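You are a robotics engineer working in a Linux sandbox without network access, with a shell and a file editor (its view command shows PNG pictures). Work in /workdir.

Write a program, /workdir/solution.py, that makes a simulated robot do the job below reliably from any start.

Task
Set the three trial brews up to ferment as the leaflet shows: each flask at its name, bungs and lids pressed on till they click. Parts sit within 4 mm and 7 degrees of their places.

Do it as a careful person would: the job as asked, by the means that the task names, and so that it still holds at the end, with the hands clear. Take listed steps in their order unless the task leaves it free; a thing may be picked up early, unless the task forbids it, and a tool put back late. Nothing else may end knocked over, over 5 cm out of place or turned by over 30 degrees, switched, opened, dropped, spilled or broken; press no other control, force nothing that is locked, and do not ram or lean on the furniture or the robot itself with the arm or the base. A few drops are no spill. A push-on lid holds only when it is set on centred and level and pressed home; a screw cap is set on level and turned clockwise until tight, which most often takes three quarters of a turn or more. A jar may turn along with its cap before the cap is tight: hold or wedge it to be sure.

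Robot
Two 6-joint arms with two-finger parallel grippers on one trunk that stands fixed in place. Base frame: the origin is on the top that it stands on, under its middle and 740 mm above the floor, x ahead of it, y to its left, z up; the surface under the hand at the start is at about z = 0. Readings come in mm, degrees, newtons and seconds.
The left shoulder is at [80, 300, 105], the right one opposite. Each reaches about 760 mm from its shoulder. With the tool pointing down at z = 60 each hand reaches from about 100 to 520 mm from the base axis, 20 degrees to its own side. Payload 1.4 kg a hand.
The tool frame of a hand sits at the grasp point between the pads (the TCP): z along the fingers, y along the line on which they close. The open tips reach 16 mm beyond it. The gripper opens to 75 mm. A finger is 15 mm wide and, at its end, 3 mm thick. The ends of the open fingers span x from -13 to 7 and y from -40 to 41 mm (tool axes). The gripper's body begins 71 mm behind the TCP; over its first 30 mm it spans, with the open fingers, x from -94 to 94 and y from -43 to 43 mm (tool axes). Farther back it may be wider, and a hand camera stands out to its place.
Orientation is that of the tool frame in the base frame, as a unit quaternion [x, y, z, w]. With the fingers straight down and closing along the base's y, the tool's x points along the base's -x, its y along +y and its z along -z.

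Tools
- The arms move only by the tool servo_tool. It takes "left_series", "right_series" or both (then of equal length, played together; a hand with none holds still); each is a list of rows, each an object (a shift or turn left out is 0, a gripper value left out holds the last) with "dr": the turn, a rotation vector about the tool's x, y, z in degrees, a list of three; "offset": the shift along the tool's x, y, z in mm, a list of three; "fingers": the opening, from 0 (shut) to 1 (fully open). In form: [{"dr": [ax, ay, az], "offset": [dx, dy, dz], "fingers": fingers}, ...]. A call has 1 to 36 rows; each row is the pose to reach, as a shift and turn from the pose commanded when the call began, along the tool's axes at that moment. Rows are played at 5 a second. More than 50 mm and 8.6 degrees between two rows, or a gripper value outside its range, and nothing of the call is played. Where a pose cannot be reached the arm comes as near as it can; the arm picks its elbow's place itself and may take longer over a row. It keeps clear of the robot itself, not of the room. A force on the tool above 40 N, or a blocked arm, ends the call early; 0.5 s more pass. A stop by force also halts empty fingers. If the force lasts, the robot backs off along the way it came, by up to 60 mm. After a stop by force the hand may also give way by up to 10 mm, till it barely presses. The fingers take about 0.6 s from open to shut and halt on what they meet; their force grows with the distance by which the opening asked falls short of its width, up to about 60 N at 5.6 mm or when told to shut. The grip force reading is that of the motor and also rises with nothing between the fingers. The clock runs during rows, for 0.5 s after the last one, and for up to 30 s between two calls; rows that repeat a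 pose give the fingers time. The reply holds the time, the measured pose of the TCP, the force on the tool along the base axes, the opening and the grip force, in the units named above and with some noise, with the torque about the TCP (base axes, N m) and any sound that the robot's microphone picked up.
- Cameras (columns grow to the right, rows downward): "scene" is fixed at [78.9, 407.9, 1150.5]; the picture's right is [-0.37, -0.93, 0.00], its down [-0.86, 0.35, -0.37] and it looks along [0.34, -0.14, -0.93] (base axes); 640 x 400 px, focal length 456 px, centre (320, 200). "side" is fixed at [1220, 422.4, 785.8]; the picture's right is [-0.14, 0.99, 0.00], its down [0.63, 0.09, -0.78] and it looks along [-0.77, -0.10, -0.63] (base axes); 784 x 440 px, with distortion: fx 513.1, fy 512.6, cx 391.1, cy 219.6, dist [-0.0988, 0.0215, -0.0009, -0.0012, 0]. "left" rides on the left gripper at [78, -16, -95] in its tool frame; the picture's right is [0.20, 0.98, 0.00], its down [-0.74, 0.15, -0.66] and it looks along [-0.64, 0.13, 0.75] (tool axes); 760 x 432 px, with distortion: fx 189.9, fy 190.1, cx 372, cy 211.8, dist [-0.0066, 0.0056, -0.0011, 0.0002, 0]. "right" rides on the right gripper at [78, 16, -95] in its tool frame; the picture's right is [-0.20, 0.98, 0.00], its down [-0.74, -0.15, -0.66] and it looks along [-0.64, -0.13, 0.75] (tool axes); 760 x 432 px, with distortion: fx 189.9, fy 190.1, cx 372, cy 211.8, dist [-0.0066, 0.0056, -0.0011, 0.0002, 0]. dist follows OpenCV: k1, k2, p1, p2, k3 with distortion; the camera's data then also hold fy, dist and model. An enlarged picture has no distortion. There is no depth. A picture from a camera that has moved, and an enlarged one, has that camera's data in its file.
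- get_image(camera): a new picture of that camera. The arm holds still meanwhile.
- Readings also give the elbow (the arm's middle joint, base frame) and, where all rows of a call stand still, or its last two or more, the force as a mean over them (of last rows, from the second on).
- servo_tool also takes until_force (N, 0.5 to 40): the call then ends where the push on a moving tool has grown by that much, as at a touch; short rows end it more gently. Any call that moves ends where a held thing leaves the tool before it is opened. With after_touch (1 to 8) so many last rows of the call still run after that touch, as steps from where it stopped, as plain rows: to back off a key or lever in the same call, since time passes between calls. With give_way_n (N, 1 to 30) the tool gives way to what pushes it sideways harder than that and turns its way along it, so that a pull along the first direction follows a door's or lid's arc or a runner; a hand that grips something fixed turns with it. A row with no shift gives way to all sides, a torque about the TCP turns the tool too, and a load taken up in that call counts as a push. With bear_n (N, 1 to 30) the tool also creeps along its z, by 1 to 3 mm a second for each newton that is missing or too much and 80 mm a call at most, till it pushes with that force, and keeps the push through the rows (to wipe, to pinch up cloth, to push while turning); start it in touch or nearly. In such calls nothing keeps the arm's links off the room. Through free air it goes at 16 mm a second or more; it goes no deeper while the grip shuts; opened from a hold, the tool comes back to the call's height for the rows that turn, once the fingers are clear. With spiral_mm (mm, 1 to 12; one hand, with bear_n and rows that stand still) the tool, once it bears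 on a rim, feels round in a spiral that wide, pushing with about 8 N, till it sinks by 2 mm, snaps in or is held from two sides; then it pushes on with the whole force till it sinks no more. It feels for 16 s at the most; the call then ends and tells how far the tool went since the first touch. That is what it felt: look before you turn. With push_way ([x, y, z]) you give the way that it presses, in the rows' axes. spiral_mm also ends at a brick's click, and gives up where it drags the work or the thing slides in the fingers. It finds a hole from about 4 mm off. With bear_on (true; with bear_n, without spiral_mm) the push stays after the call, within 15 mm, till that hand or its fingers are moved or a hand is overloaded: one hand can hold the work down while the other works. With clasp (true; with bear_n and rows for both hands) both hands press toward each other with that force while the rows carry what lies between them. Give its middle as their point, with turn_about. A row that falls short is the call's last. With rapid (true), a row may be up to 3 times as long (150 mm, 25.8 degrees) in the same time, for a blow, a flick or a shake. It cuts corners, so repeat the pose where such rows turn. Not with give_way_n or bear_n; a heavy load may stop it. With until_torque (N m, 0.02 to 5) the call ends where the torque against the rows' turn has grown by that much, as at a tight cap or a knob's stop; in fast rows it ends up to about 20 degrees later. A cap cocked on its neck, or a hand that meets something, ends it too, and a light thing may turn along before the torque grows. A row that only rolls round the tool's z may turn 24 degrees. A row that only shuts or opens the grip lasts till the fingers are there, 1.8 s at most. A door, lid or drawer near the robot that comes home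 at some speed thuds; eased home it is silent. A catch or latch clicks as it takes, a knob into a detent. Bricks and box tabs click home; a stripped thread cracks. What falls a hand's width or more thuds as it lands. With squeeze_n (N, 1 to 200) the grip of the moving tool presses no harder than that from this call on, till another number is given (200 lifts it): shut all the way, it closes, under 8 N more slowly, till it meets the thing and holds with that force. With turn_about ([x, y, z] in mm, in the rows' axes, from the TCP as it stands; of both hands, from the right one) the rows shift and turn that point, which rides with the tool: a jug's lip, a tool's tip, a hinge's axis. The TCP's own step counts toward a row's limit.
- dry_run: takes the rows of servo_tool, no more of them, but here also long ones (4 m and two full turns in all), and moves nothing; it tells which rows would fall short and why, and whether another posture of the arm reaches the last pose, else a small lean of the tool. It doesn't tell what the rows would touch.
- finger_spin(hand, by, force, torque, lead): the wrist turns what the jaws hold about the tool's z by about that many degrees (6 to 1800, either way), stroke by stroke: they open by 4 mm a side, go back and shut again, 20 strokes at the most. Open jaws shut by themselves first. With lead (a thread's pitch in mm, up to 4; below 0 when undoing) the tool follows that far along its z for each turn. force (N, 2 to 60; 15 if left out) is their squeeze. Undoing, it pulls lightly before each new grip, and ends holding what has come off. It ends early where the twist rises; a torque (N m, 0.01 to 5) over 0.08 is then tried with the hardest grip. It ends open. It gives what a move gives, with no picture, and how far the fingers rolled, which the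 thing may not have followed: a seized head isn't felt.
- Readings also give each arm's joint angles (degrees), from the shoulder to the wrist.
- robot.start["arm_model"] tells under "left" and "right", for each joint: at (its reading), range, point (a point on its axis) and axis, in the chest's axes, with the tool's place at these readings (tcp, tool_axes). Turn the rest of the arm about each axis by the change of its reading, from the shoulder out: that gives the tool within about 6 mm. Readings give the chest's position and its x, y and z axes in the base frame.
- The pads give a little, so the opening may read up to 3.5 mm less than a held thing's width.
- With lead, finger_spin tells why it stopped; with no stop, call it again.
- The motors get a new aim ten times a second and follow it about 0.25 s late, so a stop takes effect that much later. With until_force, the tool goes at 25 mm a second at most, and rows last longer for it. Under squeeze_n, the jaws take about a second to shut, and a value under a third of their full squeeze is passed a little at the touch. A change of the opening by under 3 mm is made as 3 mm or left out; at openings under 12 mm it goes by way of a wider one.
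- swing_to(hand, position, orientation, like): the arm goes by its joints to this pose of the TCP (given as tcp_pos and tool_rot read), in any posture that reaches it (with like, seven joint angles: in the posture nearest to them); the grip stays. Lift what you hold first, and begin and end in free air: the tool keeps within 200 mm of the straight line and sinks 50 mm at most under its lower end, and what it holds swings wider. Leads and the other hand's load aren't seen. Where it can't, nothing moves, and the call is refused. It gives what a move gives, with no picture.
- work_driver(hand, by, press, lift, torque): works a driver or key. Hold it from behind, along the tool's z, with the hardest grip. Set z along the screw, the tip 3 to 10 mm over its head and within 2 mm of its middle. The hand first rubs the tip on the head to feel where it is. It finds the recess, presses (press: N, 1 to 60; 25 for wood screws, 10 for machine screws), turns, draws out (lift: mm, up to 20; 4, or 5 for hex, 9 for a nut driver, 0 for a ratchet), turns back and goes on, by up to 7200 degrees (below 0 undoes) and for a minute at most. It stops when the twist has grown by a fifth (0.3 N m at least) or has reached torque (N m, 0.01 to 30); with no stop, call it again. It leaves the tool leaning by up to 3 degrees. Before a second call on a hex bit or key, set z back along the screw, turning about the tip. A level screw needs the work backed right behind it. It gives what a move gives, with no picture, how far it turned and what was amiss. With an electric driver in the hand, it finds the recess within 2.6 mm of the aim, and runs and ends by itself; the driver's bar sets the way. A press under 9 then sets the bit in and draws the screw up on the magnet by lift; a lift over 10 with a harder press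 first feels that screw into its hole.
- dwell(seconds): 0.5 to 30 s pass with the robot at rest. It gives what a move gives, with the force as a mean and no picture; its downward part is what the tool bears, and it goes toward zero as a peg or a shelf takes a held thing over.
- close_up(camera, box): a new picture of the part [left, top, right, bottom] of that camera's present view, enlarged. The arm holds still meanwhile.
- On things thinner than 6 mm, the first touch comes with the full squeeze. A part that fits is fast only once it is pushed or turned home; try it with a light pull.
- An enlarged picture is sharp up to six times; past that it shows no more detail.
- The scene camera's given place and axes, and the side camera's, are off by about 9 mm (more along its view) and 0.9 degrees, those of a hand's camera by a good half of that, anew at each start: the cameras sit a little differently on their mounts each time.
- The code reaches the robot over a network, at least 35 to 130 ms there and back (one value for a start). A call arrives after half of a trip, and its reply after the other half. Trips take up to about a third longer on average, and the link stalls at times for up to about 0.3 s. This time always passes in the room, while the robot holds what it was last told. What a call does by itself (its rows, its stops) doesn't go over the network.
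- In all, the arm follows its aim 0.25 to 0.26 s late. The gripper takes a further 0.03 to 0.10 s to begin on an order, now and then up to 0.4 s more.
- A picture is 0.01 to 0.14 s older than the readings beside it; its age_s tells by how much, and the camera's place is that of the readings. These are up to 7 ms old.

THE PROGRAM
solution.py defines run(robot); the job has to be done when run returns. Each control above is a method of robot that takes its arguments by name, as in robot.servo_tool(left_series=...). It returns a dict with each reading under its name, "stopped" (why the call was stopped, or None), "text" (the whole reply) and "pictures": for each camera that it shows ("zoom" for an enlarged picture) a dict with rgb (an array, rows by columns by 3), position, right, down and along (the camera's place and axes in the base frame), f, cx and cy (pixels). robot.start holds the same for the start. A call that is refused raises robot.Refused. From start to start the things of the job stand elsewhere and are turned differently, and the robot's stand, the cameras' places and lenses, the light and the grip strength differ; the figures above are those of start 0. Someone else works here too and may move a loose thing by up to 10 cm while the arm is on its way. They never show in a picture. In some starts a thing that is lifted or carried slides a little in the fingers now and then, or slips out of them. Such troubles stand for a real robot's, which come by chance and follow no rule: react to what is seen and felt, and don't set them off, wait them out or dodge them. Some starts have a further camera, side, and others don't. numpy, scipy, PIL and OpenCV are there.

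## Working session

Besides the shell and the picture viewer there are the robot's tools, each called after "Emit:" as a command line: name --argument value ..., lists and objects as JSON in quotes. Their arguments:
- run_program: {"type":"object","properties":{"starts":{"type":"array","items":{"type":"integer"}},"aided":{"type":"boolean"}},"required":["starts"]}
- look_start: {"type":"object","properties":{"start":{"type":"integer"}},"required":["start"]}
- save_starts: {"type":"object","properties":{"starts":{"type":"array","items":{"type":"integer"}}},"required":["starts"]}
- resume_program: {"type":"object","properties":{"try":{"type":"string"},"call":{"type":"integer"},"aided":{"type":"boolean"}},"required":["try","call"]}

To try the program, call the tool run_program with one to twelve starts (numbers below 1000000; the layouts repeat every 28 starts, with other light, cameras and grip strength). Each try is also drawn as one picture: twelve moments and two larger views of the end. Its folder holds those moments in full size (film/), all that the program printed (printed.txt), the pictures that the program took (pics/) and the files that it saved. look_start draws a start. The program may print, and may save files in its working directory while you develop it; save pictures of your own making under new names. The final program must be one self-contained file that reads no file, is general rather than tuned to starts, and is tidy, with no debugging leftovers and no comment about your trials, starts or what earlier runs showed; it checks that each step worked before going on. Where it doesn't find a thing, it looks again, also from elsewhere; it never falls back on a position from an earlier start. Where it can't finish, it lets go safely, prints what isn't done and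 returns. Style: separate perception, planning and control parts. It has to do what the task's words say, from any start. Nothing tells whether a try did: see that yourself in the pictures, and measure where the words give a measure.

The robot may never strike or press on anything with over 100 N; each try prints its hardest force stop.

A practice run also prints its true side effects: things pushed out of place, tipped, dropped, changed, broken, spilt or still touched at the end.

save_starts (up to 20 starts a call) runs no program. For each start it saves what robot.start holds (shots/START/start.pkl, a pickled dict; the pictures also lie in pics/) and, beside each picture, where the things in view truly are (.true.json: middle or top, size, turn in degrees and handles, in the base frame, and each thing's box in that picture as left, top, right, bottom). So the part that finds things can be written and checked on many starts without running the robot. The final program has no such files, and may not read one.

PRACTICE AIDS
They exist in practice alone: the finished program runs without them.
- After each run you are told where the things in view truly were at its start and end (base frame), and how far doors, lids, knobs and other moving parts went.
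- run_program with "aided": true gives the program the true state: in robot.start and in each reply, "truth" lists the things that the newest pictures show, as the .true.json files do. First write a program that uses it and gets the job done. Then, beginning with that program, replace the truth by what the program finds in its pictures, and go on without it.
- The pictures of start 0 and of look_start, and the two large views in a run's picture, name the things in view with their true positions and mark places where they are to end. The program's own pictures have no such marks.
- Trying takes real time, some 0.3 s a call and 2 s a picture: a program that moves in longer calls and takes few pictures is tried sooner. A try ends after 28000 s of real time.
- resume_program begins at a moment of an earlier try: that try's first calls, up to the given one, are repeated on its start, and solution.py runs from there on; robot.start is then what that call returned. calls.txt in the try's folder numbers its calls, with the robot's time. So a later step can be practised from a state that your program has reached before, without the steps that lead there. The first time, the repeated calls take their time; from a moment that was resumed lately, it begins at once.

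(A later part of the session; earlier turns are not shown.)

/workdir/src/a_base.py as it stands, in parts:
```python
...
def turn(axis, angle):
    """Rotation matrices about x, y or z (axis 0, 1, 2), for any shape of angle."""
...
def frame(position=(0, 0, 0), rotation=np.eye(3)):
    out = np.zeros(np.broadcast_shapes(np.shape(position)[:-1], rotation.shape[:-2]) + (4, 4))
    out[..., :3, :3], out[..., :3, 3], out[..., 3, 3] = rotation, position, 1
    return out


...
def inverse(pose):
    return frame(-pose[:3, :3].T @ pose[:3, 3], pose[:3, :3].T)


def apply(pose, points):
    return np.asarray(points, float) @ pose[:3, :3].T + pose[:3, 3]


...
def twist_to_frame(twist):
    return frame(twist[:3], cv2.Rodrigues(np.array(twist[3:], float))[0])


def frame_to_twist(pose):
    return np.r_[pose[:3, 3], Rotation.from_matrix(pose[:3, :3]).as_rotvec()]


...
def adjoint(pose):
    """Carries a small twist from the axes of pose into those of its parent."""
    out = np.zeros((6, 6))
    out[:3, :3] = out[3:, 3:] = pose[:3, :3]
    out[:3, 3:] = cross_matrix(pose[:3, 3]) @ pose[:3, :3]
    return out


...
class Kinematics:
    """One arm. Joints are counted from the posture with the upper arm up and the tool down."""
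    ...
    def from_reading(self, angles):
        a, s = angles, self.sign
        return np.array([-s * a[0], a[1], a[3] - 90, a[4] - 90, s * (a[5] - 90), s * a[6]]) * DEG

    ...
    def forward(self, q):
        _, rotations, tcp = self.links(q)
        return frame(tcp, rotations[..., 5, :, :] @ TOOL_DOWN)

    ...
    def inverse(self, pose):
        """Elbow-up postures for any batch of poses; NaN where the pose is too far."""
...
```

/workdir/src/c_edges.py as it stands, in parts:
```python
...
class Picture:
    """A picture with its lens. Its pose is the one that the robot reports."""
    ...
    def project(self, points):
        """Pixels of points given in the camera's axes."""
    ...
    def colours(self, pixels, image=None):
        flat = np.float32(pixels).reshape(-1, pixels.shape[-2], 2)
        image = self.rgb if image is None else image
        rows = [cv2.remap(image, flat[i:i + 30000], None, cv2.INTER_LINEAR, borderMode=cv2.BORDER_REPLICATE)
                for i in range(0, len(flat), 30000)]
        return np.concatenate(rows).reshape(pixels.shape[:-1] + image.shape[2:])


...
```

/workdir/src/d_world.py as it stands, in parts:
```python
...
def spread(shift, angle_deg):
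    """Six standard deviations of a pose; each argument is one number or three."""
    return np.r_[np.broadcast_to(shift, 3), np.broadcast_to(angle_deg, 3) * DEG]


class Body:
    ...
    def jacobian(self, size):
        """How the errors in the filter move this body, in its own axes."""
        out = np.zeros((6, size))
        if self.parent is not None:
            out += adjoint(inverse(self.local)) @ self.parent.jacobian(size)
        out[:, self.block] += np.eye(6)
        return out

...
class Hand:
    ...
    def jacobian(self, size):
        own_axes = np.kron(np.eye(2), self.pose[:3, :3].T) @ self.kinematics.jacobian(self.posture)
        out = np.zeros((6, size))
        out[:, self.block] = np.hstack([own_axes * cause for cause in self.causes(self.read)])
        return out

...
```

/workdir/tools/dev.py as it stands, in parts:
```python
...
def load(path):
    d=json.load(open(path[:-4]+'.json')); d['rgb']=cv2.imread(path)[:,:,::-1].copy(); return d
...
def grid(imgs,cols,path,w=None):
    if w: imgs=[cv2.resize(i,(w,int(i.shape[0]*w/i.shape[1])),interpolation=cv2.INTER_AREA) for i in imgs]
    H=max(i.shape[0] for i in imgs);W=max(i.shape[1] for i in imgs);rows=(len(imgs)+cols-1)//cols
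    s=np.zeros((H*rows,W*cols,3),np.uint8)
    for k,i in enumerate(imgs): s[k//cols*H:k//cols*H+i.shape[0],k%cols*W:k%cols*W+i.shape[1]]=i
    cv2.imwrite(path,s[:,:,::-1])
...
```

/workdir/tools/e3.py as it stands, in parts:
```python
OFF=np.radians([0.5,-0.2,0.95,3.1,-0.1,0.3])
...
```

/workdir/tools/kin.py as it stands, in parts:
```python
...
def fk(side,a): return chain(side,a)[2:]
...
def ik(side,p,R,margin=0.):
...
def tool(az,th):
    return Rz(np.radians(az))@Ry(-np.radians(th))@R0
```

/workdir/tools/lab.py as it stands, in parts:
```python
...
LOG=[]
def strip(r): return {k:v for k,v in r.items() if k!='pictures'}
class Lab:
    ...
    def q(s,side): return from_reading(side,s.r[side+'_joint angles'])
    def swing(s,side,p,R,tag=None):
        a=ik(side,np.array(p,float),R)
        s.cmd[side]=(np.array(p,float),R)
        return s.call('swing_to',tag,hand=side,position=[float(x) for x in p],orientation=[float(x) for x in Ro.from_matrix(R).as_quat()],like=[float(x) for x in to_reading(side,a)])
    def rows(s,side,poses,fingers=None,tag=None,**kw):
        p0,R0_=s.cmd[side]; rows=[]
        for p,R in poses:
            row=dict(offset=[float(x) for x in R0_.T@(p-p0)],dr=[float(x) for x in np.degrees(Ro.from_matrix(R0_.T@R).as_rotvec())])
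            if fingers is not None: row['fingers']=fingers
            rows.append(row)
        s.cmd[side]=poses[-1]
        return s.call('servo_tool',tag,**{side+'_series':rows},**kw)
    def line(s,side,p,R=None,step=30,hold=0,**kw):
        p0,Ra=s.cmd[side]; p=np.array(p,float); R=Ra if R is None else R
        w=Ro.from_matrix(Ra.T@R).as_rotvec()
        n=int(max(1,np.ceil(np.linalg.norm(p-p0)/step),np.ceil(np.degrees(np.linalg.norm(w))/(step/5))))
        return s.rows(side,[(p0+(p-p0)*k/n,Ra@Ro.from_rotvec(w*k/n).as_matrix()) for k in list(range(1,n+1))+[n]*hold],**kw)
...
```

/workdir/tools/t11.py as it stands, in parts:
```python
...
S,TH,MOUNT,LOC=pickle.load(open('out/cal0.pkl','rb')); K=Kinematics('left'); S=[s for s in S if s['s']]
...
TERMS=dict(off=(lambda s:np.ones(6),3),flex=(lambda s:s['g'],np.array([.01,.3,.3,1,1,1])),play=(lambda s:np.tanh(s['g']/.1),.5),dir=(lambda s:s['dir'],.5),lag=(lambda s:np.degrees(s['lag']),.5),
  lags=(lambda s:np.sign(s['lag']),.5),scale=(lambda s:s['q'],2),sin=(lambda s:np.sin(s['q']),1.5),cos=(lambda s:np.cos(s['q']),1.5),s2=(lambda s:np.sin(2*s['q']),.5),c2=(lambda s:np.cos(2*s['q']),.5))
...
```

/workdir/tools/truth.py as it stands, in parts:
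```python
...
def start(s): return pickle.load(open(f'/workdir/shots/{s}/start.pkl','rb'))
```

```bash
cd /workdir; cat > tools/t12.py <<'E'
exec(open('/workdir/tools/t11.py').read().split("def fit(")[0])
def chain(q,geo):
    T=frame(K.base); Fs=[]
    for j,a in enumerate(K.AXES):
        T=T@twist_to_frame(geo[j]); Fs.append(T); T=T@frame((0,0,0),turn(a,q[j]))@frame(K.LINKS[j])
    return T@frame((0,0,0),TOOL_DOWN),Fs
def fit(terms,wob,geo,verbose=True,tag=''):
    sd=[np.broadcast_to(TERMS[t][1],6)*DEG for t in terms]+[spread((3,3,6),.5)]+[spread((.35,.35,.05),(.03,.03,.3))]*len(TH)+[np.maximum(g,1e-6) for g in geo]+[np.broadcast_to(wob,6)*DEG]*len(S)
    sd=np.array(sd); x=np.zeros_like(sd); n=len(terms); nb=n+1+len(TH); N=x.size
    for it in range(7):
        H=np.diag(1/sd.ravel()**2); g=-x.ravel()/sd.ravel()**2; cost=((x/sd)**2).sum()
        for k,s in enumerate(S):
            c=np.array([TERMS[t][0](s) for t in terms]); q=s['q']+(c*x[:n]).sum(0)+x[nb+6+k]; T,Fs=chain(q,x[nb:nb+6]); C=T@MOUNT@twist_to_frame(x[n])
            A=[adjoint(inverse(C)@F) for F in Fs]; Jq=np.array([A[j][:,3+K.AXES[j]] for j in range(6)]).T; Jc=np.zeros((6,N))
            for j in range(n): Jc[:,6*j:6*j+6]=Jq*c[j]
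            Jc[:,6*n:6*n+6]=np.eye(6); Jc[:,6*(nb+6+k):6*(nb+7+k)]=Jq; Jc[:,6*nb:6*nb+36]=np.hstack(A)
            for i,pose,tw,Wh in s['m']:
                E=inverse(C)@TH[i][1]@twist_to_frame(x[n+1+i]); J=-adjoint(inverse(E))@Jc; J[:,6*(n+1+i):6*(n+2+i)]+=np.eye(6)
                r=Wh@(tw-frame_to_twist(inverse(pose)@E)); J=Wh@J; w=1 if it<2 else 1/(1+r@r/12); H+=w*J.T@J; g+=w*J.T@r; cost+=12*np.log1p(r@r/12)
        x+=np.linalg.solve(H,g).reshape(x.shape)
    C=np.sqrt(np.diag(np.linalg.inv(H))).reshape(x.shape); ev=cost+np.linalg.slogdet(H)[1]+2*np.log(sd).sum()
    print(tag,terms,wob,'cost',round(cost),'ev',round(ev),'wob',np.degrees(x[nb+6:]).std(0))
    if verbose:
        for j,t in enumerate(terms): print('    ',t,np.degrees(x[j]),'+-',np.degrees(C[j]))
        print('     eye',x[n,:3],np.degrees(x[n,3:]))
        for j in range(6):
            if sd[nb+j].max()>1e-4: print('     geo',j,x[nb+j,:3],np.degrees(x[nb+j,3:]),'+-',C[nb+j,:3],np.degrees(C[nb+j,3:]))
    return x[nb+6:]
Z6=np.zeros(6); base=[spread(15,(2,2,0))]+[Z6]*5
if __name__=='__main__':
    w=fit(['off','flex'],.1,base)
    fit(['off','flex'],.1,[spread(15,0)]+[Z6]*5,False,'trans only')
    fit(['off','flex'],.1,[spread(15,(2,2,0))]+[spread(1,.2)]*5,False,'links')
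    fit(['off'],.1,base,False)
    for t in ('play','dir','lag','lags','scale'): fit(['off','flex',t],.05,base,False)
    fit(['off','flex'],.05,base,False); fit(['off','flex'],.02,base,False)
    fit(['off','flex','play','dir','lag'],.03,base)
E
python3 tools/t12.py 2>&1 | tail -40
```

```text
 ['off', 'flex'] 0.1 cost 910 ev 1519 wob [0.11 0.04 0.02 0.04 0.06 0.05]
     off [-0.02  0.24  0.26  3.21 -0.06  0.64] +- [0.07 0.14 0.63 0.18 0.08 0.47]
     flex [0.   0.03 0.09 0.28 1.33 0.  ] +- [0.01 0.01 0.1  0.14 0.25 1.  ]
     eye [ 2.33  0.37 -0.84] [ 0.04  0.18 -0.05]
     geo 0 [16.85  2.82 -2.67] [-0.18 -1.03 -0.  ] +- [0.49 0.54 0.9 ] [0.08 0.09 0.  ]
trans only ['off', 'flex'] 0.1 cost 1046 ev 1638 wob [0.11 0.04 0.03 0.05 0.17 0.06]
links ['off', 'flex'] 0.1 cost 904 ev 1531 wob [0.1  0.04 0.02 0.03 0.05 0.05]
 ['off'] 0.1 cost 946 ev 1539 wob [0.11 0.05 0.03 0.05 0.1  0.05]
 ['off', 'flex', 'play'] 0.05 cost 1051 ev 1532 wob [0.09 0.02 0.01 0.02 0.05 0.04]
 ['off', 'flex', 'dir'] 0.05 cost 936 ev 1453 wob [0.05 0.02 0.02 0.02 0.03 0.03]
 ['off', 'flex', 'lag'] 0.05 cost 924 ev 1432 wob [0.05 0.02 0.02 0.02 0.03 0.02]
 ['off', 'flex', 'lags'] 0.05 cost 893 ev 1411 wob [0.03 0.02 0.02 0.02 0.02 0.02]
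 ['off', 'flex', 'scale'] 0.05 cost 1041 ev 1547 wob [0.08 0.02 0.02 0.02 0.05 0.04]
 ['off', 'flex'] 0.05 cost 1060 ev 1534 wob [0.09 0.02 0.02 0.02 0.05 0.04]
 ['off', 'flex'] 0.02 cost 1566 ev 1898 wob [0.05 0.01 0.01 0.01 0.03 0.03]
 ['off', 'flex', 'play', 'dir', 'lag'] 0.03 cost 963 ev 1442 wob [0.03 0.01 0.01 0.01 0.02 0.01]
     off [-0.06  0.49  0.03  3.   -0.11  0.69] +- [0.04 0.5  0.58 0.14 0.04 0.47]
     flex [ 0.    0.03  0.11  0.12  0.87 -0.  ] +- [0.01 0.01 0.05 0.08 0.32 1.  ]
     play [ 0.   -0.01  0.    0.27  0.06 -0.  ] +- [0.5  0.49 0.49 0.11 0.05 0.5 ]
     dir [-0.07 -0.03 -0.01  0.    0.02  0.03] +- [0.02 0.02 0.03 0.02 0.02 0.02]
     lag [-0.28 -0.   -0.01 -0.04 -0.17 -0.16] +- [0.05 0.04 0.05 0.04 0.06 0.05]
     eye [ 2.43  0.12 -0.86] [ 0.04  0.18 -0.06]
     geo 0 [16.63  3.34 -2.44] [-0.15 -1.13 -0.  ] +- [0.29 0.32 0.58] [0.03 0.05 0.  ]
```

```bash
cd /workdir; cat > tools/t13.py <<'E'
exec(open('/workdir/tools/dev.py').read())
K=Kinematics('left'); LOG=pickle.load(open('runs/008_start0/log.pkl','rb'))
B=frame(K.base)@twist_to_frame(np.r_[16.6,3.3,-2.4,np.radians([-.15,-1.13,0])])@frame(-K.base); OFF=np.radians([-.06,.6,.6,3.2,-.1,.7])
for e in LOG:
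    if 'left_joint angles' in e['r']: q=K.from_reading(e['r']['left_joint angles']); w=e['r']['left_width']
    if e['name']=='get_image' and e['kw']['camera']=='scene' and w>1:
        T=B@K.forward(q+OFF); T0=K.forward(q+np.radians([0,.6,.6,3.2,0,.7])); t=min(e['r']['truth'],key=lambda t:np.linalg.norm(np.array(t['centre'])-T[:3,3]))
        print(t['name'],w,np.degrees(q).round(),apply(inverse(T),t['centre']),apply(inverse(T0),t['centre']))
sys.path.insert(0,'/workdir/tools'); from truth import start
FIX=pickle.load(open('out/fix0.pkl','rb')); ims=[]
for cam in ('scene','side'):
  for y0 in (300,-300):
    pic=Picture(start(0)['pictures'][cam]); C=inverse(FIX[cam]@pic.pose); s=2; xs=np.arange(-20,140,1/s); ys=np.arange(y0-120,y0+120,1/s)
    P=np.stack(np.broadcast_arrays(xs[:,None],ys[None,:],8.),-1); img=(255*(pic.colours(pic.project(apply(C,P))).clip(0,255)/255)**.7).astype(np.uint8).copy()
    cv2.rectangle(img,(20*s,(80-36)*s),(220*s,(80+36)*s),(255,0,255)); ims.append(img)
grid(ims,4,'out/a.png')
print(start(0)['arm_model']['left'] if 0 else '', [ (s,start(s)['chest position']) for s in range(0,28,7)])
E
python3 tools/t13.py
```

```text
airlock float 17.7 [-54. -12.  42. -73.   0.  -0.] [16.66  0.15  2.44] [10.63 13.92  4.86]
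airlock float 17.7 [ -55.  -42.   69. -120.    1.   -1.] [16.52 -1.18  2.31] [14.41 10.98  6.93]
airlock lid 40.0 [-77.  -6.  38. -75.   0.  -0.] [10.88  0.99  9.34] [10.68 16.17  9.45]
airlock lid 40.0 [ -77.  -33.   68. -128.    0.   -1.] [11.07 -0.3   8.98] [11.   12.67  8.29]
airlock cup 31.6 [-55.  19.  -0. -67.  -0.  -0.] [21.23 -0.85 17.91] [14.26 12.3  18.68]
airlock cup 31.6 [ -55.   -1.   32. -124.    0.   -0.] [22.46 -1.8  15.66] [17.9   9.58 19.49]
 [(0, [0.1, 0.1, 105.0]), (7, [0.0, -0.1, 105.1]), (14, [0.1, 0.0, 104.9]), (21, [0.1, 0.0, 104.9])]
```

View /workdir/out/a.png

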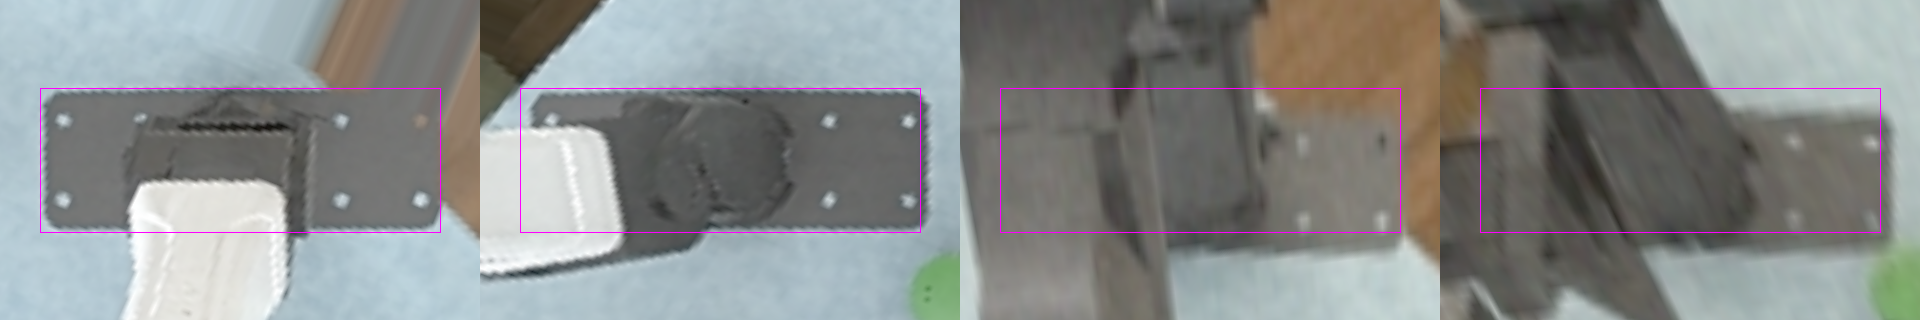

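```bash
cd /workdir; cat > tools/t14.py <<'E'
exec(open('/workdir/tools/t12.py').read().split("if __name__")[0])
for s in S: s['t']=s['g']+K.STIFFNESS*s['lag']
TERMS['tflex']=(lambda s:s['t'],np.array([.2,.2,.2,1,1,1]))
for t0 in (.02,.2,.5,1):
    TERMS['tplay']=(lambda s:np.tanh(s['t']/(t0*K.STIFFNESS*K.FRICTION)),.3)
    fit(['off','tflex','tplay'],.03,base,t0==.2,str(t0))
fit(['off','tflex'],.03,base,False)
print(np.degrees([s['lag'] for s in S])[:14].round(2))
E
python3 tools/t14.py 2>&1 | tail -40
```

```text
0.02 ['off', 'tflex', 'tplay'] 0.03 cost 1089 ev 1512 wob [0.02 0.02 0.02 0.02 0.04 0.02]
0.2 ['off', 'tflex', 'tplay'] 0.03 cost 1103 ev 1524 wob [0.03 0.02 0.02 0.02 0.05 0.02]
     off [-0.06  0.46  0.45  2.98 -0.09  0.66] +- [0.04 0.1  0.32 0.3  0.03 0.47]
     tflex [ 0.15  0.    0.02  0.06 -0.   -0.81] +- [0.05 0.01 0.01 0.06 0.19 0.33]
     tplay [-0.23  0.06  0.    0.22  0.05  0.04] +- [0.02 0.05 0.3  0.29 0.02 0.02]
     eye [ 2.2   1.43 -2.37] [ 0.1   0.2  -0.03]
     geo 0 [15.99  3.41 -4.  ] [-0.11 -0.89 -0.  ] +- [0.28 0.32 0.52] [0.03 0.05 0.  ]
0.5 ['off', 'tflex', 'tplay'] 0.03 cost 1118 ev 1538 wob [0.03 0.02 0.02 0.02 0.05 0.01]
1 ['off', 'tflex', 'tplay'] 0.03 cost 1144 ev 1560 wob [0.03 0.02 0.02 0.01 0.05 0.02]
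 ['off', 'tflex'] 0.03 cost 1203 ev 1603 wob [0.04 0.02 0.02 0.02 0.05 0.02]
[[-0.13  0.28 -0.14 -0.19 -0.37 -0.37]
 [-0.46 -0.45  0.35  0.49  0.46 -0.26]
 [ 0.61  0.28 -0.18 -0.55 -0.67 -0.46]
 [-0.28 -0.7   1.03 -1.07  0.38  0.16]
 [ 0.39  0.26 -0.25  0.17 -0.41 -0.07]
 [-0.44 -0.35  0.52 -0.59  0.66  0.37]
 [ 0.49 -0.13  0.6  -0.63 -0.41  0.4 ]
 [-0.36  0.2  -0.37 -0.72 -0.29 -0.19]
 [ 0.5  -0.46  0.51  0.31 -0.38  0.13]
 [-0.28  0.97 -1.03  0.83 -0.43 -0.28]
 [ 0.21 -0.29  0.3  -0.66 -0.31 -0.24]
 [-0.49 -0.46 -0.41 -0.78  0.61  0.67]
 [ 0.37 -0.75  0.83  0.19 -0.56 -0.26]
 [-0.33  0.56 -0.65  0.67  0.5   0.28]]
```

```bash
cd /workdir; sed -i "s/s\['t'\]=s\['g'\]+/s['t']=-s['g']+/; \$d" tools/t14.py; python3 tools/t14.py 2>&1 | tail -40
```

```text
0.02 ['off', 'tflex', 'tplay'] 0.03 cost 948 ev 1372 wob [0.02 0.01 0.01 0.01 0.02 0.01]
0.2 ['off', 'tflex', 'tplay'] 0.03 cost 952 ev 1375 wob [0.02 0.01 0.01 0.01 0.02 0.01]
     off [-0.09  0.5   0.58  2.79 -0.1   0.68] +- [0.04 0.31 0.32 0.26 0.03 0.47]
     tflex [ 0.01 -0.02 -0.02 -0.22 -0.9  -0.8 ] +- [0.05 0.01 0.01 0.05 0.11 0.33]
     tplay [-0.18  0.01 -0.01 -0.38 -0.02  0.02] +- [0.02 0.3  0.3  0.25 0.02 0.02]
     eye [ 2.47  0.34 -1.01] [ 0.06  0.18 -0.06]
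     geo 0 [16.64  3.3  -2.64] [-0.16 -1.12 -0.  ] +- [0.28 0.31 0.52] [0.03 0.05 0.  ]
0.5 ['off', 'tflex', 'tplay'] 0.03 cost 957 ev 1380 wob [0.03 0.01 0.01 0.01 0.02 0.01]
1 ['off', 'tflex', 'tplay'] 0.03 cost 970 ev 1390 wob [0.03 0.01 0.01 0.01 0.02 0.01]
 ['off', 'tflex'] 0.03 cost 1011 ev 1417 wob [0.04 0.01 0.02 0.01 0.02 0.02]
```

```bash
cd /workdir
cat > tools/e4.py <<'E'
BAND=np.radians([.35,.65,.65,.65,.5,.5])
def run(robot):
    L=Lab(robot); out=[]
    def play(qs,tag,**info):
        L.rows('left',[fk('left',q) for q in qs],tag=tag); out.append(dict(tag=tag,qs=np.array(qs),r=strip(L.r),**info))
    L.line('left',[380,295,150],tool(0,20)); rng=np.random.default_rng(1)
    for pi,(b,r,z,th) in enumerate(((60,300,90,42),(60,530,230,52))):
        p=np.array([60+r*np.cos(np.radians(b)),300+r*np.sin(np.radians(b)),z]); R=tool(b,th)
        L.swing('left',[380,400,250] if pi==0 else p,tool(20,40) if pi==0 else R); L.swing('left',p,R); q0=ik('left',p,R); S=np.array([1,1,1,-1,1,1.])
        for n in (1,3,6):
            for d in (0,.1,.2,0,.1):
                play([q0-S*np.radians(1.2)]*1,'back',p=pi); t=q0+S*np.radians(d)
                play([t-S*np.radians(1.2)*(1-k/n) for k in range(1,n+1)],'appr',p=pi,n=n,d=d)
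        for n,A,h in ((8,2.2,1),(16,2.2,1),(16,1.6,1),(8,2,2),(16,1.8,2)):
            for k in range(4):
                t=q0+np.radians(rng.uniform(-1,1,6))
                play([t+BAND*(-1)**i*(A-(A-.7)*i/(n-1)) for i in range(n) for _ in range(h)]+[t],'dith',p=pi,n=n,A=A,h=h)
        for kick in (.8,1,1.15,1.3,1.45,1.6,1.8,2.2):
            for s in (1,-1):
                q=L.q('left'); play([q+s*S*BAND*kick,q],'kick',p=pi,kick=kick*s)
        q=L.q('left')
        for k in range(1,21): play([q+S*np.radians(.09*k)],'ramp',p=pi,k=k)
    pickle.dump(out,open('fr.pkl','wb'))
E
cat tools/kin.py tools/lab.py tools/e4.py > solution.py
```

```text
(no output)
```

Emit:
run_program --starts '[0]'

```text
start 0: the program crashed; ended at 35 s after 34 calls; force stops 0; side effects: none; picture: runs/009_start0/film.png
truly, at the start (base frame, mm): flask stand middle [441.0, 209.0, 12.0], turned -139.0 degrees; cider flask middle [576.0, 471.0, 78.0], turned -145.0 degrees; plum wine flask middle [725.0, 341.0, 78.0], turned -140.0 degrees; ginger beer flask middle [659.0, 579.0, 78.0], turned -106.0 degrees; catch jar middle [628.0, 212.0, 58.0], turned -134.0 degrees; airlock cup middle [347.0, -98.0, 52.0], turned -99.0 degrees; airlock float middle [253.0, 36.0, 15.0], turned -136.0 degrees; airlock cup middle [335.0, -167.0, 52.0], turned -99.0 degrees; airlock float middle [94.0, 69.0, 15.0], turned -147.0 degrees; blow-off tube middle [370.0, -247.0, 88.0], turned 173.0 degrees; bored bung middle [391.0, -5.0, 14.0], turned -153.0 degrees; bored bung middle [277.0, -21.0, 14.0], turned -101.0 degrees; bored bung middle [168.0, -124.0, 14.0], turned -133.0 degrees; airlock lid middle [141.0, -39.0, 6.0], turned -133.0 degrees; airlock lid middle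 [128.0, -183.0, 6.0], turned -140.0 degrees; airlock holder middle [335.0, -172.0, 35.0], turned -99.0 degrees
truly, at the end (base frame, mm): flask stand middle [441.0, 209.0, 12.0], turned -139.0 degrees; cider flask middle [576.0, 471.0, 78.0], turned -145.0 degrees; plum wine flask middle [725.0, 341.0, 78.0], turned -140.0 degrees; ginger beer flask middle [659.0, 579.0, 78.0], turned -106.0 degrees; catch jar middle [628.0, 212.0, 58.0], turned -134.0 degrees; airlock cup middle [347.0, -98.0, 52.0], turned -99.0 degrees; airlock float middle [253.0, 36.0, 15.0], turned -136.0 degrees; airlock cup middle [335.0, -167.0, 52.0], turned -99.0 degrees; airlock float middle [94.0, 69.0, 15.0], turned -147.0 degrees; blow-off tube middle [370.0, -247.0, 88.0], turned 173.0 degrees; bored bung middle [391.0, -5.0, 14.0], turned -153.0 degrees; bored bung middle [277.0, -21.0, 14.0], turned -101.0 degrees; bored bung middle [168.0, -124.0, 14.0], turned -133.0 degrees; airlock lid middle [141.0, -39.0, 6.0], turned -133.0 degrees; airlock lid middle [128.0, -183.0, 6.0], turned -140.0 degrees; airlock holder middle [335.0, -172.0, 35.0], turned -99.0 degrees
Traceback (most recent call last):
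  File "solution.py", line 100, in run
    play([t+BAND*(-1)**i*(A-(A-.7)*i/(n-1)) for i in range(n) for _ in range(h)]+[t],'dith',p=pi,n=n,A=A,h=h)
    ~~~~^^^^^^^^^^^^^^^^^^^^^^^^^^^^^^^^^^^^^^^^^^^^^^^^^^^^^^^^^^^^^^^^^^^^^^^^^^^^^^^^^^^^^^^^^^^^^^^^^^^^^
  File "solution.py", line 88, in play
    L.rows('left',[fk('left',q) for q in qs],tag=tag); out.append(dict(tag=tag,qs=np.array(qs),r=strip(L.r),**info))
    ~~~~~~^^^^^^^^^^^^^^^^^^^^^^^^^^^^^^^^^^^^^^^^^^^
  File "solution.py", line 68, in rows
    return s.call('servo_tool',tag,**{side+'_series':rows},**kw)
           ~~~~~~^^^^^^^^^^^^^^^^^^^^^^^^^^^^^^^^^^^^^^^^^^^^^^^
  File "solution.py", line 52, in call
    t=time.time(); r=getattr(s.robot,name)(**kw)
                     ~~~~~~~~~~~~~~~~~~~~~^^^^^^
Refused: row 2 steps farther than a row can; nothing moved
```

```bash
cd /workdir; sed -i 's/play(\[t+BAND\*/play([t+S*BAND*/' tools/e4.py; cat tools/kin.py tools/lab.py tools/e4.py > solution.py
```

```text
(no output)
```

Emit:
run_program --starts '[0]' --aided true

```text
start 0: the program ran to its end; ended at 305 s after 177 calls; force stops 0; side effects: none; picture: runs/010_start0/film.png
truly, at the start (base frame, mm): flask stand middle [441.0, 209.0, 12.0], turned -139.0 degrees; cider flask middle [576.0, 471.0, 78.0], turned -145.0 degrees; plum wine flask middle [725.0, 341.0, 78.0], turned -140.0 degrees; ginger beer flask middle [659.0, 579.0, 78.0], turned -106.0 degrees; catch jar middle [628.0, 212.0, 58.0], turned -134.0 degrees; airlock cup middle [347.0, -98.0, 52.0], turned -99.0 degrees; airlock float middle [253.0, 36.0, 15.0], turned -136.0 degrees; airlock cup middle [335.0, -167.0, 52.0], turned -99.0 degrees; airlock float middle [94.0, 69.0, 15.0], turned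 -147.0 degrees; blow-off tube middle [370.0, -247.0, 88.0], turned 173.0 degrees; bored bung middle [391.0, -5.0, 14.0], turned -153.0 degrees; bored bung middle [277.0, -21.0, 14.0], turned -101.0 degrees; bored bung middle [168.0, -124.0, 14.0], turned -133.0 degrees; airlock lid middle [141.0, -39.0, 6.0], turned -133.0 degrees; airlock lid middle [128.0, -183.0, 6.0], turned -140.0 degrees; airlock holder middle [335.0, -172.0, 35.0], turned -99.0 degrees
truly, at the end (base frame, mm): flask stand middle [441.0, 209.0, 12.0], turned -139.0 degrees; cider flask middle [576.0, 471.0, 78.0], turned -145.0 degrees; plum wine flask middle [725.0, 341.0, 78.0], turned -140.0 degrees; ginger beer flask middle [659.0, 579.0, 78.0], turned -106.0 degrees; catch jar middle [628.0, 212.0, 58.0], turned -134.0 degrees; airlock cup middle [347.0, -98.0, 52.0], turned -99.0 degrees; airlock float middle [253.0, 36.0, 15.0], turned -136.0 degrees; airlock cup middle [335.0, -167.0, 52.0], turned -99.0 degrees; airlock float middle [94.0, 69.0, 15.0], turned -147.0 degrees; blow-off tube middle [370.0, -247.0, 88.0], turned 173.0 degrees; bored bung middle [391.0, -5.0, 14.0], turned -153.0 degrees; bored bung middle [277.0, -21.0, 14.0], turned -101.0 degrees; bored bung middle [168.0, -124.0, 14.0], turned -133.0 degrees; airlock lid middle [141.0, -39.0, 6.0], turned -133.0 degrees; airlock lid middle [128.0, -183.0, 6.0], turned -140.0 degrees; airlock holder middle [335.0, -172.0, 35.0], turned -99.0 degrees
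```

```bash
cd /workdir; cat > tools/t15.py <<'E'
exec(open('/workdir/tools/dev.py').read())
K=Kinematics('left'); O=pickle.load(open(sorted(glob.glob('runs/*/fr.pkl'))[-1],'rb')); S=np.array([1,1,1,-1,1,1.])
def rq(r):
    q=K.from_reading(r['left_joint angles']); T=K.forward(q); J=K.jacobian(q)
    e=np.r_[np.array(r['left_tcp_pos'])-T[:3,3],Rotation.from_matrix(Rotation.from_quat(r['left_tool_rot']).as_matrix()@T[:3,:3].T).as_rotvec()]; w=1/np.r_[.1,.1,.1,.001,.001,.001]
    return q+np.linalg.solve((J.T*w*w)@J+np.eye(6)/(.04*DEG)**2,(J.T*w*w)@e)
for o in O: o['q']=rq(o['r']); o['e']=np.degrees(o['q']-o['qs'][-1])*S; o['dp']=K.forward(o['q'])[:3,3]-K.forward(o['qs'][-1])[:3,3]
for p in (0,1):
    print('pose',p)
    for n in (1,3,6):
        a=[o for o in O if o['tag']=='appr' and o['p']==p and o['n']==n]; print(' appr',n,np.mean([o['e'] for o in a],0),np.std([o['e'] for o in a],0),np.std([o['dp'] for o in a],0))
    for key in sorted({(o['n'],o['A'],o['h']) for o in O if o['tag']=='dith'}):
        a=[o for o in O if o['tag']=='dith' and o['p']==p and (o['n'],o['A'],o['h'])==key]; print(' dith',key,np.mean([o['e'] for o in a],0),np.std([o['e'] for o in a],0),np.std([o['dp'] for o in a],0))
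    for i,o in enumerate(O):
        if o['tag']=='kick' and o['p']==p and o['kick']>0: print(' kick',o['kick'],np.degrees(o['q']-O[i-1]['q'])*S,np.degrees(O[i+1]['q']-o['q'])*S)
    a=[o for o in O if o['tag']=='ramp' and o['p']==p]; print(np.array([-o['e'] for o in a]).T)
E
python3 tools/t15.py
```

```text
pose 0
 appr 1 [-0.2  -0.64 -0.26 -0.32 -0.29 -0.34] [0.14 0.11 0.14 0.13 0.13 0.1 ] [0.46 0.42 0.62]
 appr 3 [-0.35 -0.39 -0.37 -0.66 -0.23 -0.26] [0.09 0.14 0.11 0.08 0.19 0.08] [0.4  0.35 1.  ]
 appr 6 [-0.28 -0.4  -0.37 -0.52 -0.39 -0.3 ] [0.1  0.07 0.05 0.15 0.16 0.12] [0.28 0.58 0.61]
 dith (8, 2, 2) [-0.09 -0.17  0.06 -0.57 -0.05 -0.06] [0.07 0.08 0.03 0.13 0.13 0.08] [0.66 0.25 0.49]
 dith (8, 2.2, 1) [ 0.01 -0.07  0.12 -0.18 -0.04  0.05] [0.15 0.11 0.1  0.13 0.06 0.18] [0.77 0.45 0.16]
 dith (16, 1.6, 1) [ 0.01 -0.11  0.12 -0.16  0.03  0.04] [0.1  0.07 0.07 0.08 0.09 0.08] [0.44 0.27 0.48]
 dith (16, 1.8, 2) [-0.02 -0.25  0.08 -0.32  0.06  0.03] [0.09 0.07 0.18 0.31 0.13 0.05] [0.61 1.06 0.99]
 dith (16, 2.2, 1) [-0.1  -0.02  0.05 -0.21  0.15 -0.11] [0.15 0.06 0.09 0.04 0.12 0.08] [0.62 0.18 0.64]
 kick 0.8 [-0.12 -0.01  0.19 -0.13  0.28  0.31] [ 0.18 -0.37  0.02 -0.02 -0.07 -0.1 ]
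 kick 1 [-0.27 -0.01 -0.03 -0.07  0.09  0.21] [ 0.11 -0.33 -0.01 -0.21 -0.08 -0.1 ]
 kick 1.15 [ 0.05 -0.    0.08  0.09  0.01  0.18] [-0.2  -0.36  0.04 -0.31  0.19  0.23]
 kick 1.3 [-0.02  0.    0.1  -0.07  0.07  0.28] [-0.23 -0.43 -0.04 -0.31 -0.04 -0.02]
 kick 1.45 [-0.15 -0.    0.21 -0.06  0.15  0.26] [-0.18 -0.07 -0.29 -0.42  0.02  0.06]
 kick 1.6 [-0.03  0.39  0.02 -0.03  0.09  0.31] [ 0.02 -0.48 -0.14 -0.46 -0.19 -0.31]
 kick 1.8 [-0.13  0.28  0.18 -0.    0.21  0.28] [-0.17 -0.52  0.01 -0.18 -0.1  -0.19]
 kick 2.2 [0.16 0.69 0.45 0.24 0.08 0.2 ] [ 0.1  -0.38 -0.31 -0.18 -0.3  -0.4 ]
[[ 0.13  0.18  0.2   0.25  0.33  0.12  0.24  0.27  0.3   0.54  0.63  0.59  0.68  0.61  0.66  0.44  0.46  0.5   0.55  0.62]
 [ 0.05  0.16  0.25  0.18  0.27  0.33  0.14  0.28  0.32  0.13  0.18  0.27  0.07  0.15  0.26  0.04  0.18 -0.05  0.12  0.17]
 [ 0.11  0.2   0.28  0.28  0.37  0.44  0.49  0.39  0.5   0.41  0.49  0.58  0.4   0.46  0.34  0.46  0.4   0.45  0.19  0.1 ]
 [ 0.15  0.23  0.33  0.35  0.43  0.43  0.45  0.54  0.64  0.51  0.6   0.69  0.44  0.47  0.35  0.43  0.33  0.41  0.31  0.16]
 [ 0.13  0.18  0.29  0.16  0.24  0.44  0.13  0.29  0.4  -0.38 -0.3  -0.13 -0.13  0.04 -0.13 -0.05  0.03  0.1  -0.08  0.  ]
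 [ 0.11  0.17  0.27  0.06  0.16  0.24 -0.18  0.02  0.12 -0.22 -0.13  0.07 -0.01  0.14 -0.15  0.04  0.11  0.2  -0.08  0.02]]
pose 1
 appr 1 [-0.28 -0.56 -0.64 -0.5  -0.35 -0.37] [0.09 0.11 0.37 0.33 0.19 0.12] [0.64 0.39 1.51]
 appr 3 [-0.26 -0.33 -0.54 -0.48 -0.29 -0.43] [0.09 0.12 0.31 0.29 0.13 0.05] [0.52 0.56 1.79]
 appr 6 [-0.27 -0.27 -0.37 -0.36 -0.3  -0.4 ] [0.08 0.07 0.23 0.17 0.12 0.06] [0.31 0.34 1.33]
 dith (8, 2, 2) [ 0.02  0.15  0.05 -0.08  0.05 -0.01] [0.14 0.15 0.44 0.24 0.16 0.07] [0.91 0.62 2.06]
 dith (8, 2.2, 1) [ 0.07  0.24 -0.03 -0.03 -0.04 -0.07] [0.07 0.32 0.19 0.07 0.08 0.09] [0.83 0.84 1.85]
 dith (16, 1.6, 1) [-0.07  0.32  0.01  0.02  0.09 -0.05] [0.08 0.09 0.26 0.07 0.05 0.1 ] [0.65 0.52 1.79]
 dith (16, 1.8, 2) [ 0.03  0.19 -0.22 -0.07 -0.06 -0.16] [0.11 0.18 0.3  0.29 0.09 0.12] [1.07 0.28 2.53]
 dith (16, 2.2, 1) [-0.01  0.17  0.06 -0.07  0.01 -0.04] [0.1  0.05 0.24 0.08 0.12 0.09] [0.45 0.67 1.41]
 kick 0.8 [-0.07  0.02  0.17  0.15  0.09  0.01] [-0.01  0.02 -0.17  0.08 -0.02 -0.09]
 kick 1 [ 0.03  0.07  0.02 -0.03  0.02  0.02] [ 0.01 -0.02 -0.13 -0.08  0.09 -0.05]
 kick 1.15 [ 0.06  0.09 -0.09 -0.03 -0.01  0.11] [-0.16 -0.02 -0.08 -0.07 -0.08 -0.19]
 kick 1.3 [-0.05 -0.03  0.35  0.15  0.16  0.07] [ 0.06 -0.02 -0.06 -0.26  0.04 -0.07]
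 kick 1.45 [-0.06  0.04  0.38  0.03  0.07  0.1 ] [ 0.09 -0.01  0.21  0.11 -0.11 -0.2 ]
 kick 1.6 [0.04 0.16 0.15 0.1  0.23 0.19] [ 0.07 -0.06  0.5   0.14 -0.11 -0.09]
 kick 1.8 [0.04 0.05 0.95 0.45 0.22 0.19] [-0.05 -0.08  0.09  0.11 -0.09 -0.31]
 kick 2.2 [0.14 0.1  1.31 0.37 0.1  0.09] [ 0.   -0.1  -0.5  -0.2  -0.2  -0.28]
[[ 0.    0.09  0.16  0.16  0.11  0.2   0.22  0.3   0.39  0.38  0.31  0.33  0.19  0.26  0.28  0.33  0.23  0.21  0.17  0.14]
 [ 0.1   0.17  0.22  0.25  0.32  0.39  0.51  0.54  0.54  0.57  0.67  0.75  0.72  0.35  0.44  0.52  0.6   0.64  0.63  0.72]
 [ 0.12  0.17  0.25  0.34  0.45  0.55  0.45  0.45  0.33  0.2  -0.24 -0.16 -0.2  -0.12 -0.06  0.04  0.12  0.02 -0.26 -0.2 ]
 [ 0.17  0.19  0.26  0.37  0.45  0.53  0.41  0.4   0.2   0.1  -0.19 -0.11 -0.31 -0.14 -0.05  0.04  0.03 -0.08 -0.32 -0.29]
 [ 0.17  0.1   0.19  0.27  0.15  0.25  0.32  0.24  0.33  0.27  0.3   0.29  0.46  0.37  0.36  0.36  0.44  0.54  0.42  0.52]
 [ 0.17  0.15  0.24  0.33  0.17  0.33  0.42  0.24  0.4   0.3   0.4   0.37  0.47  0.37  0.37  0.33  0.42  0.49  0.28  0.4 ]]
```

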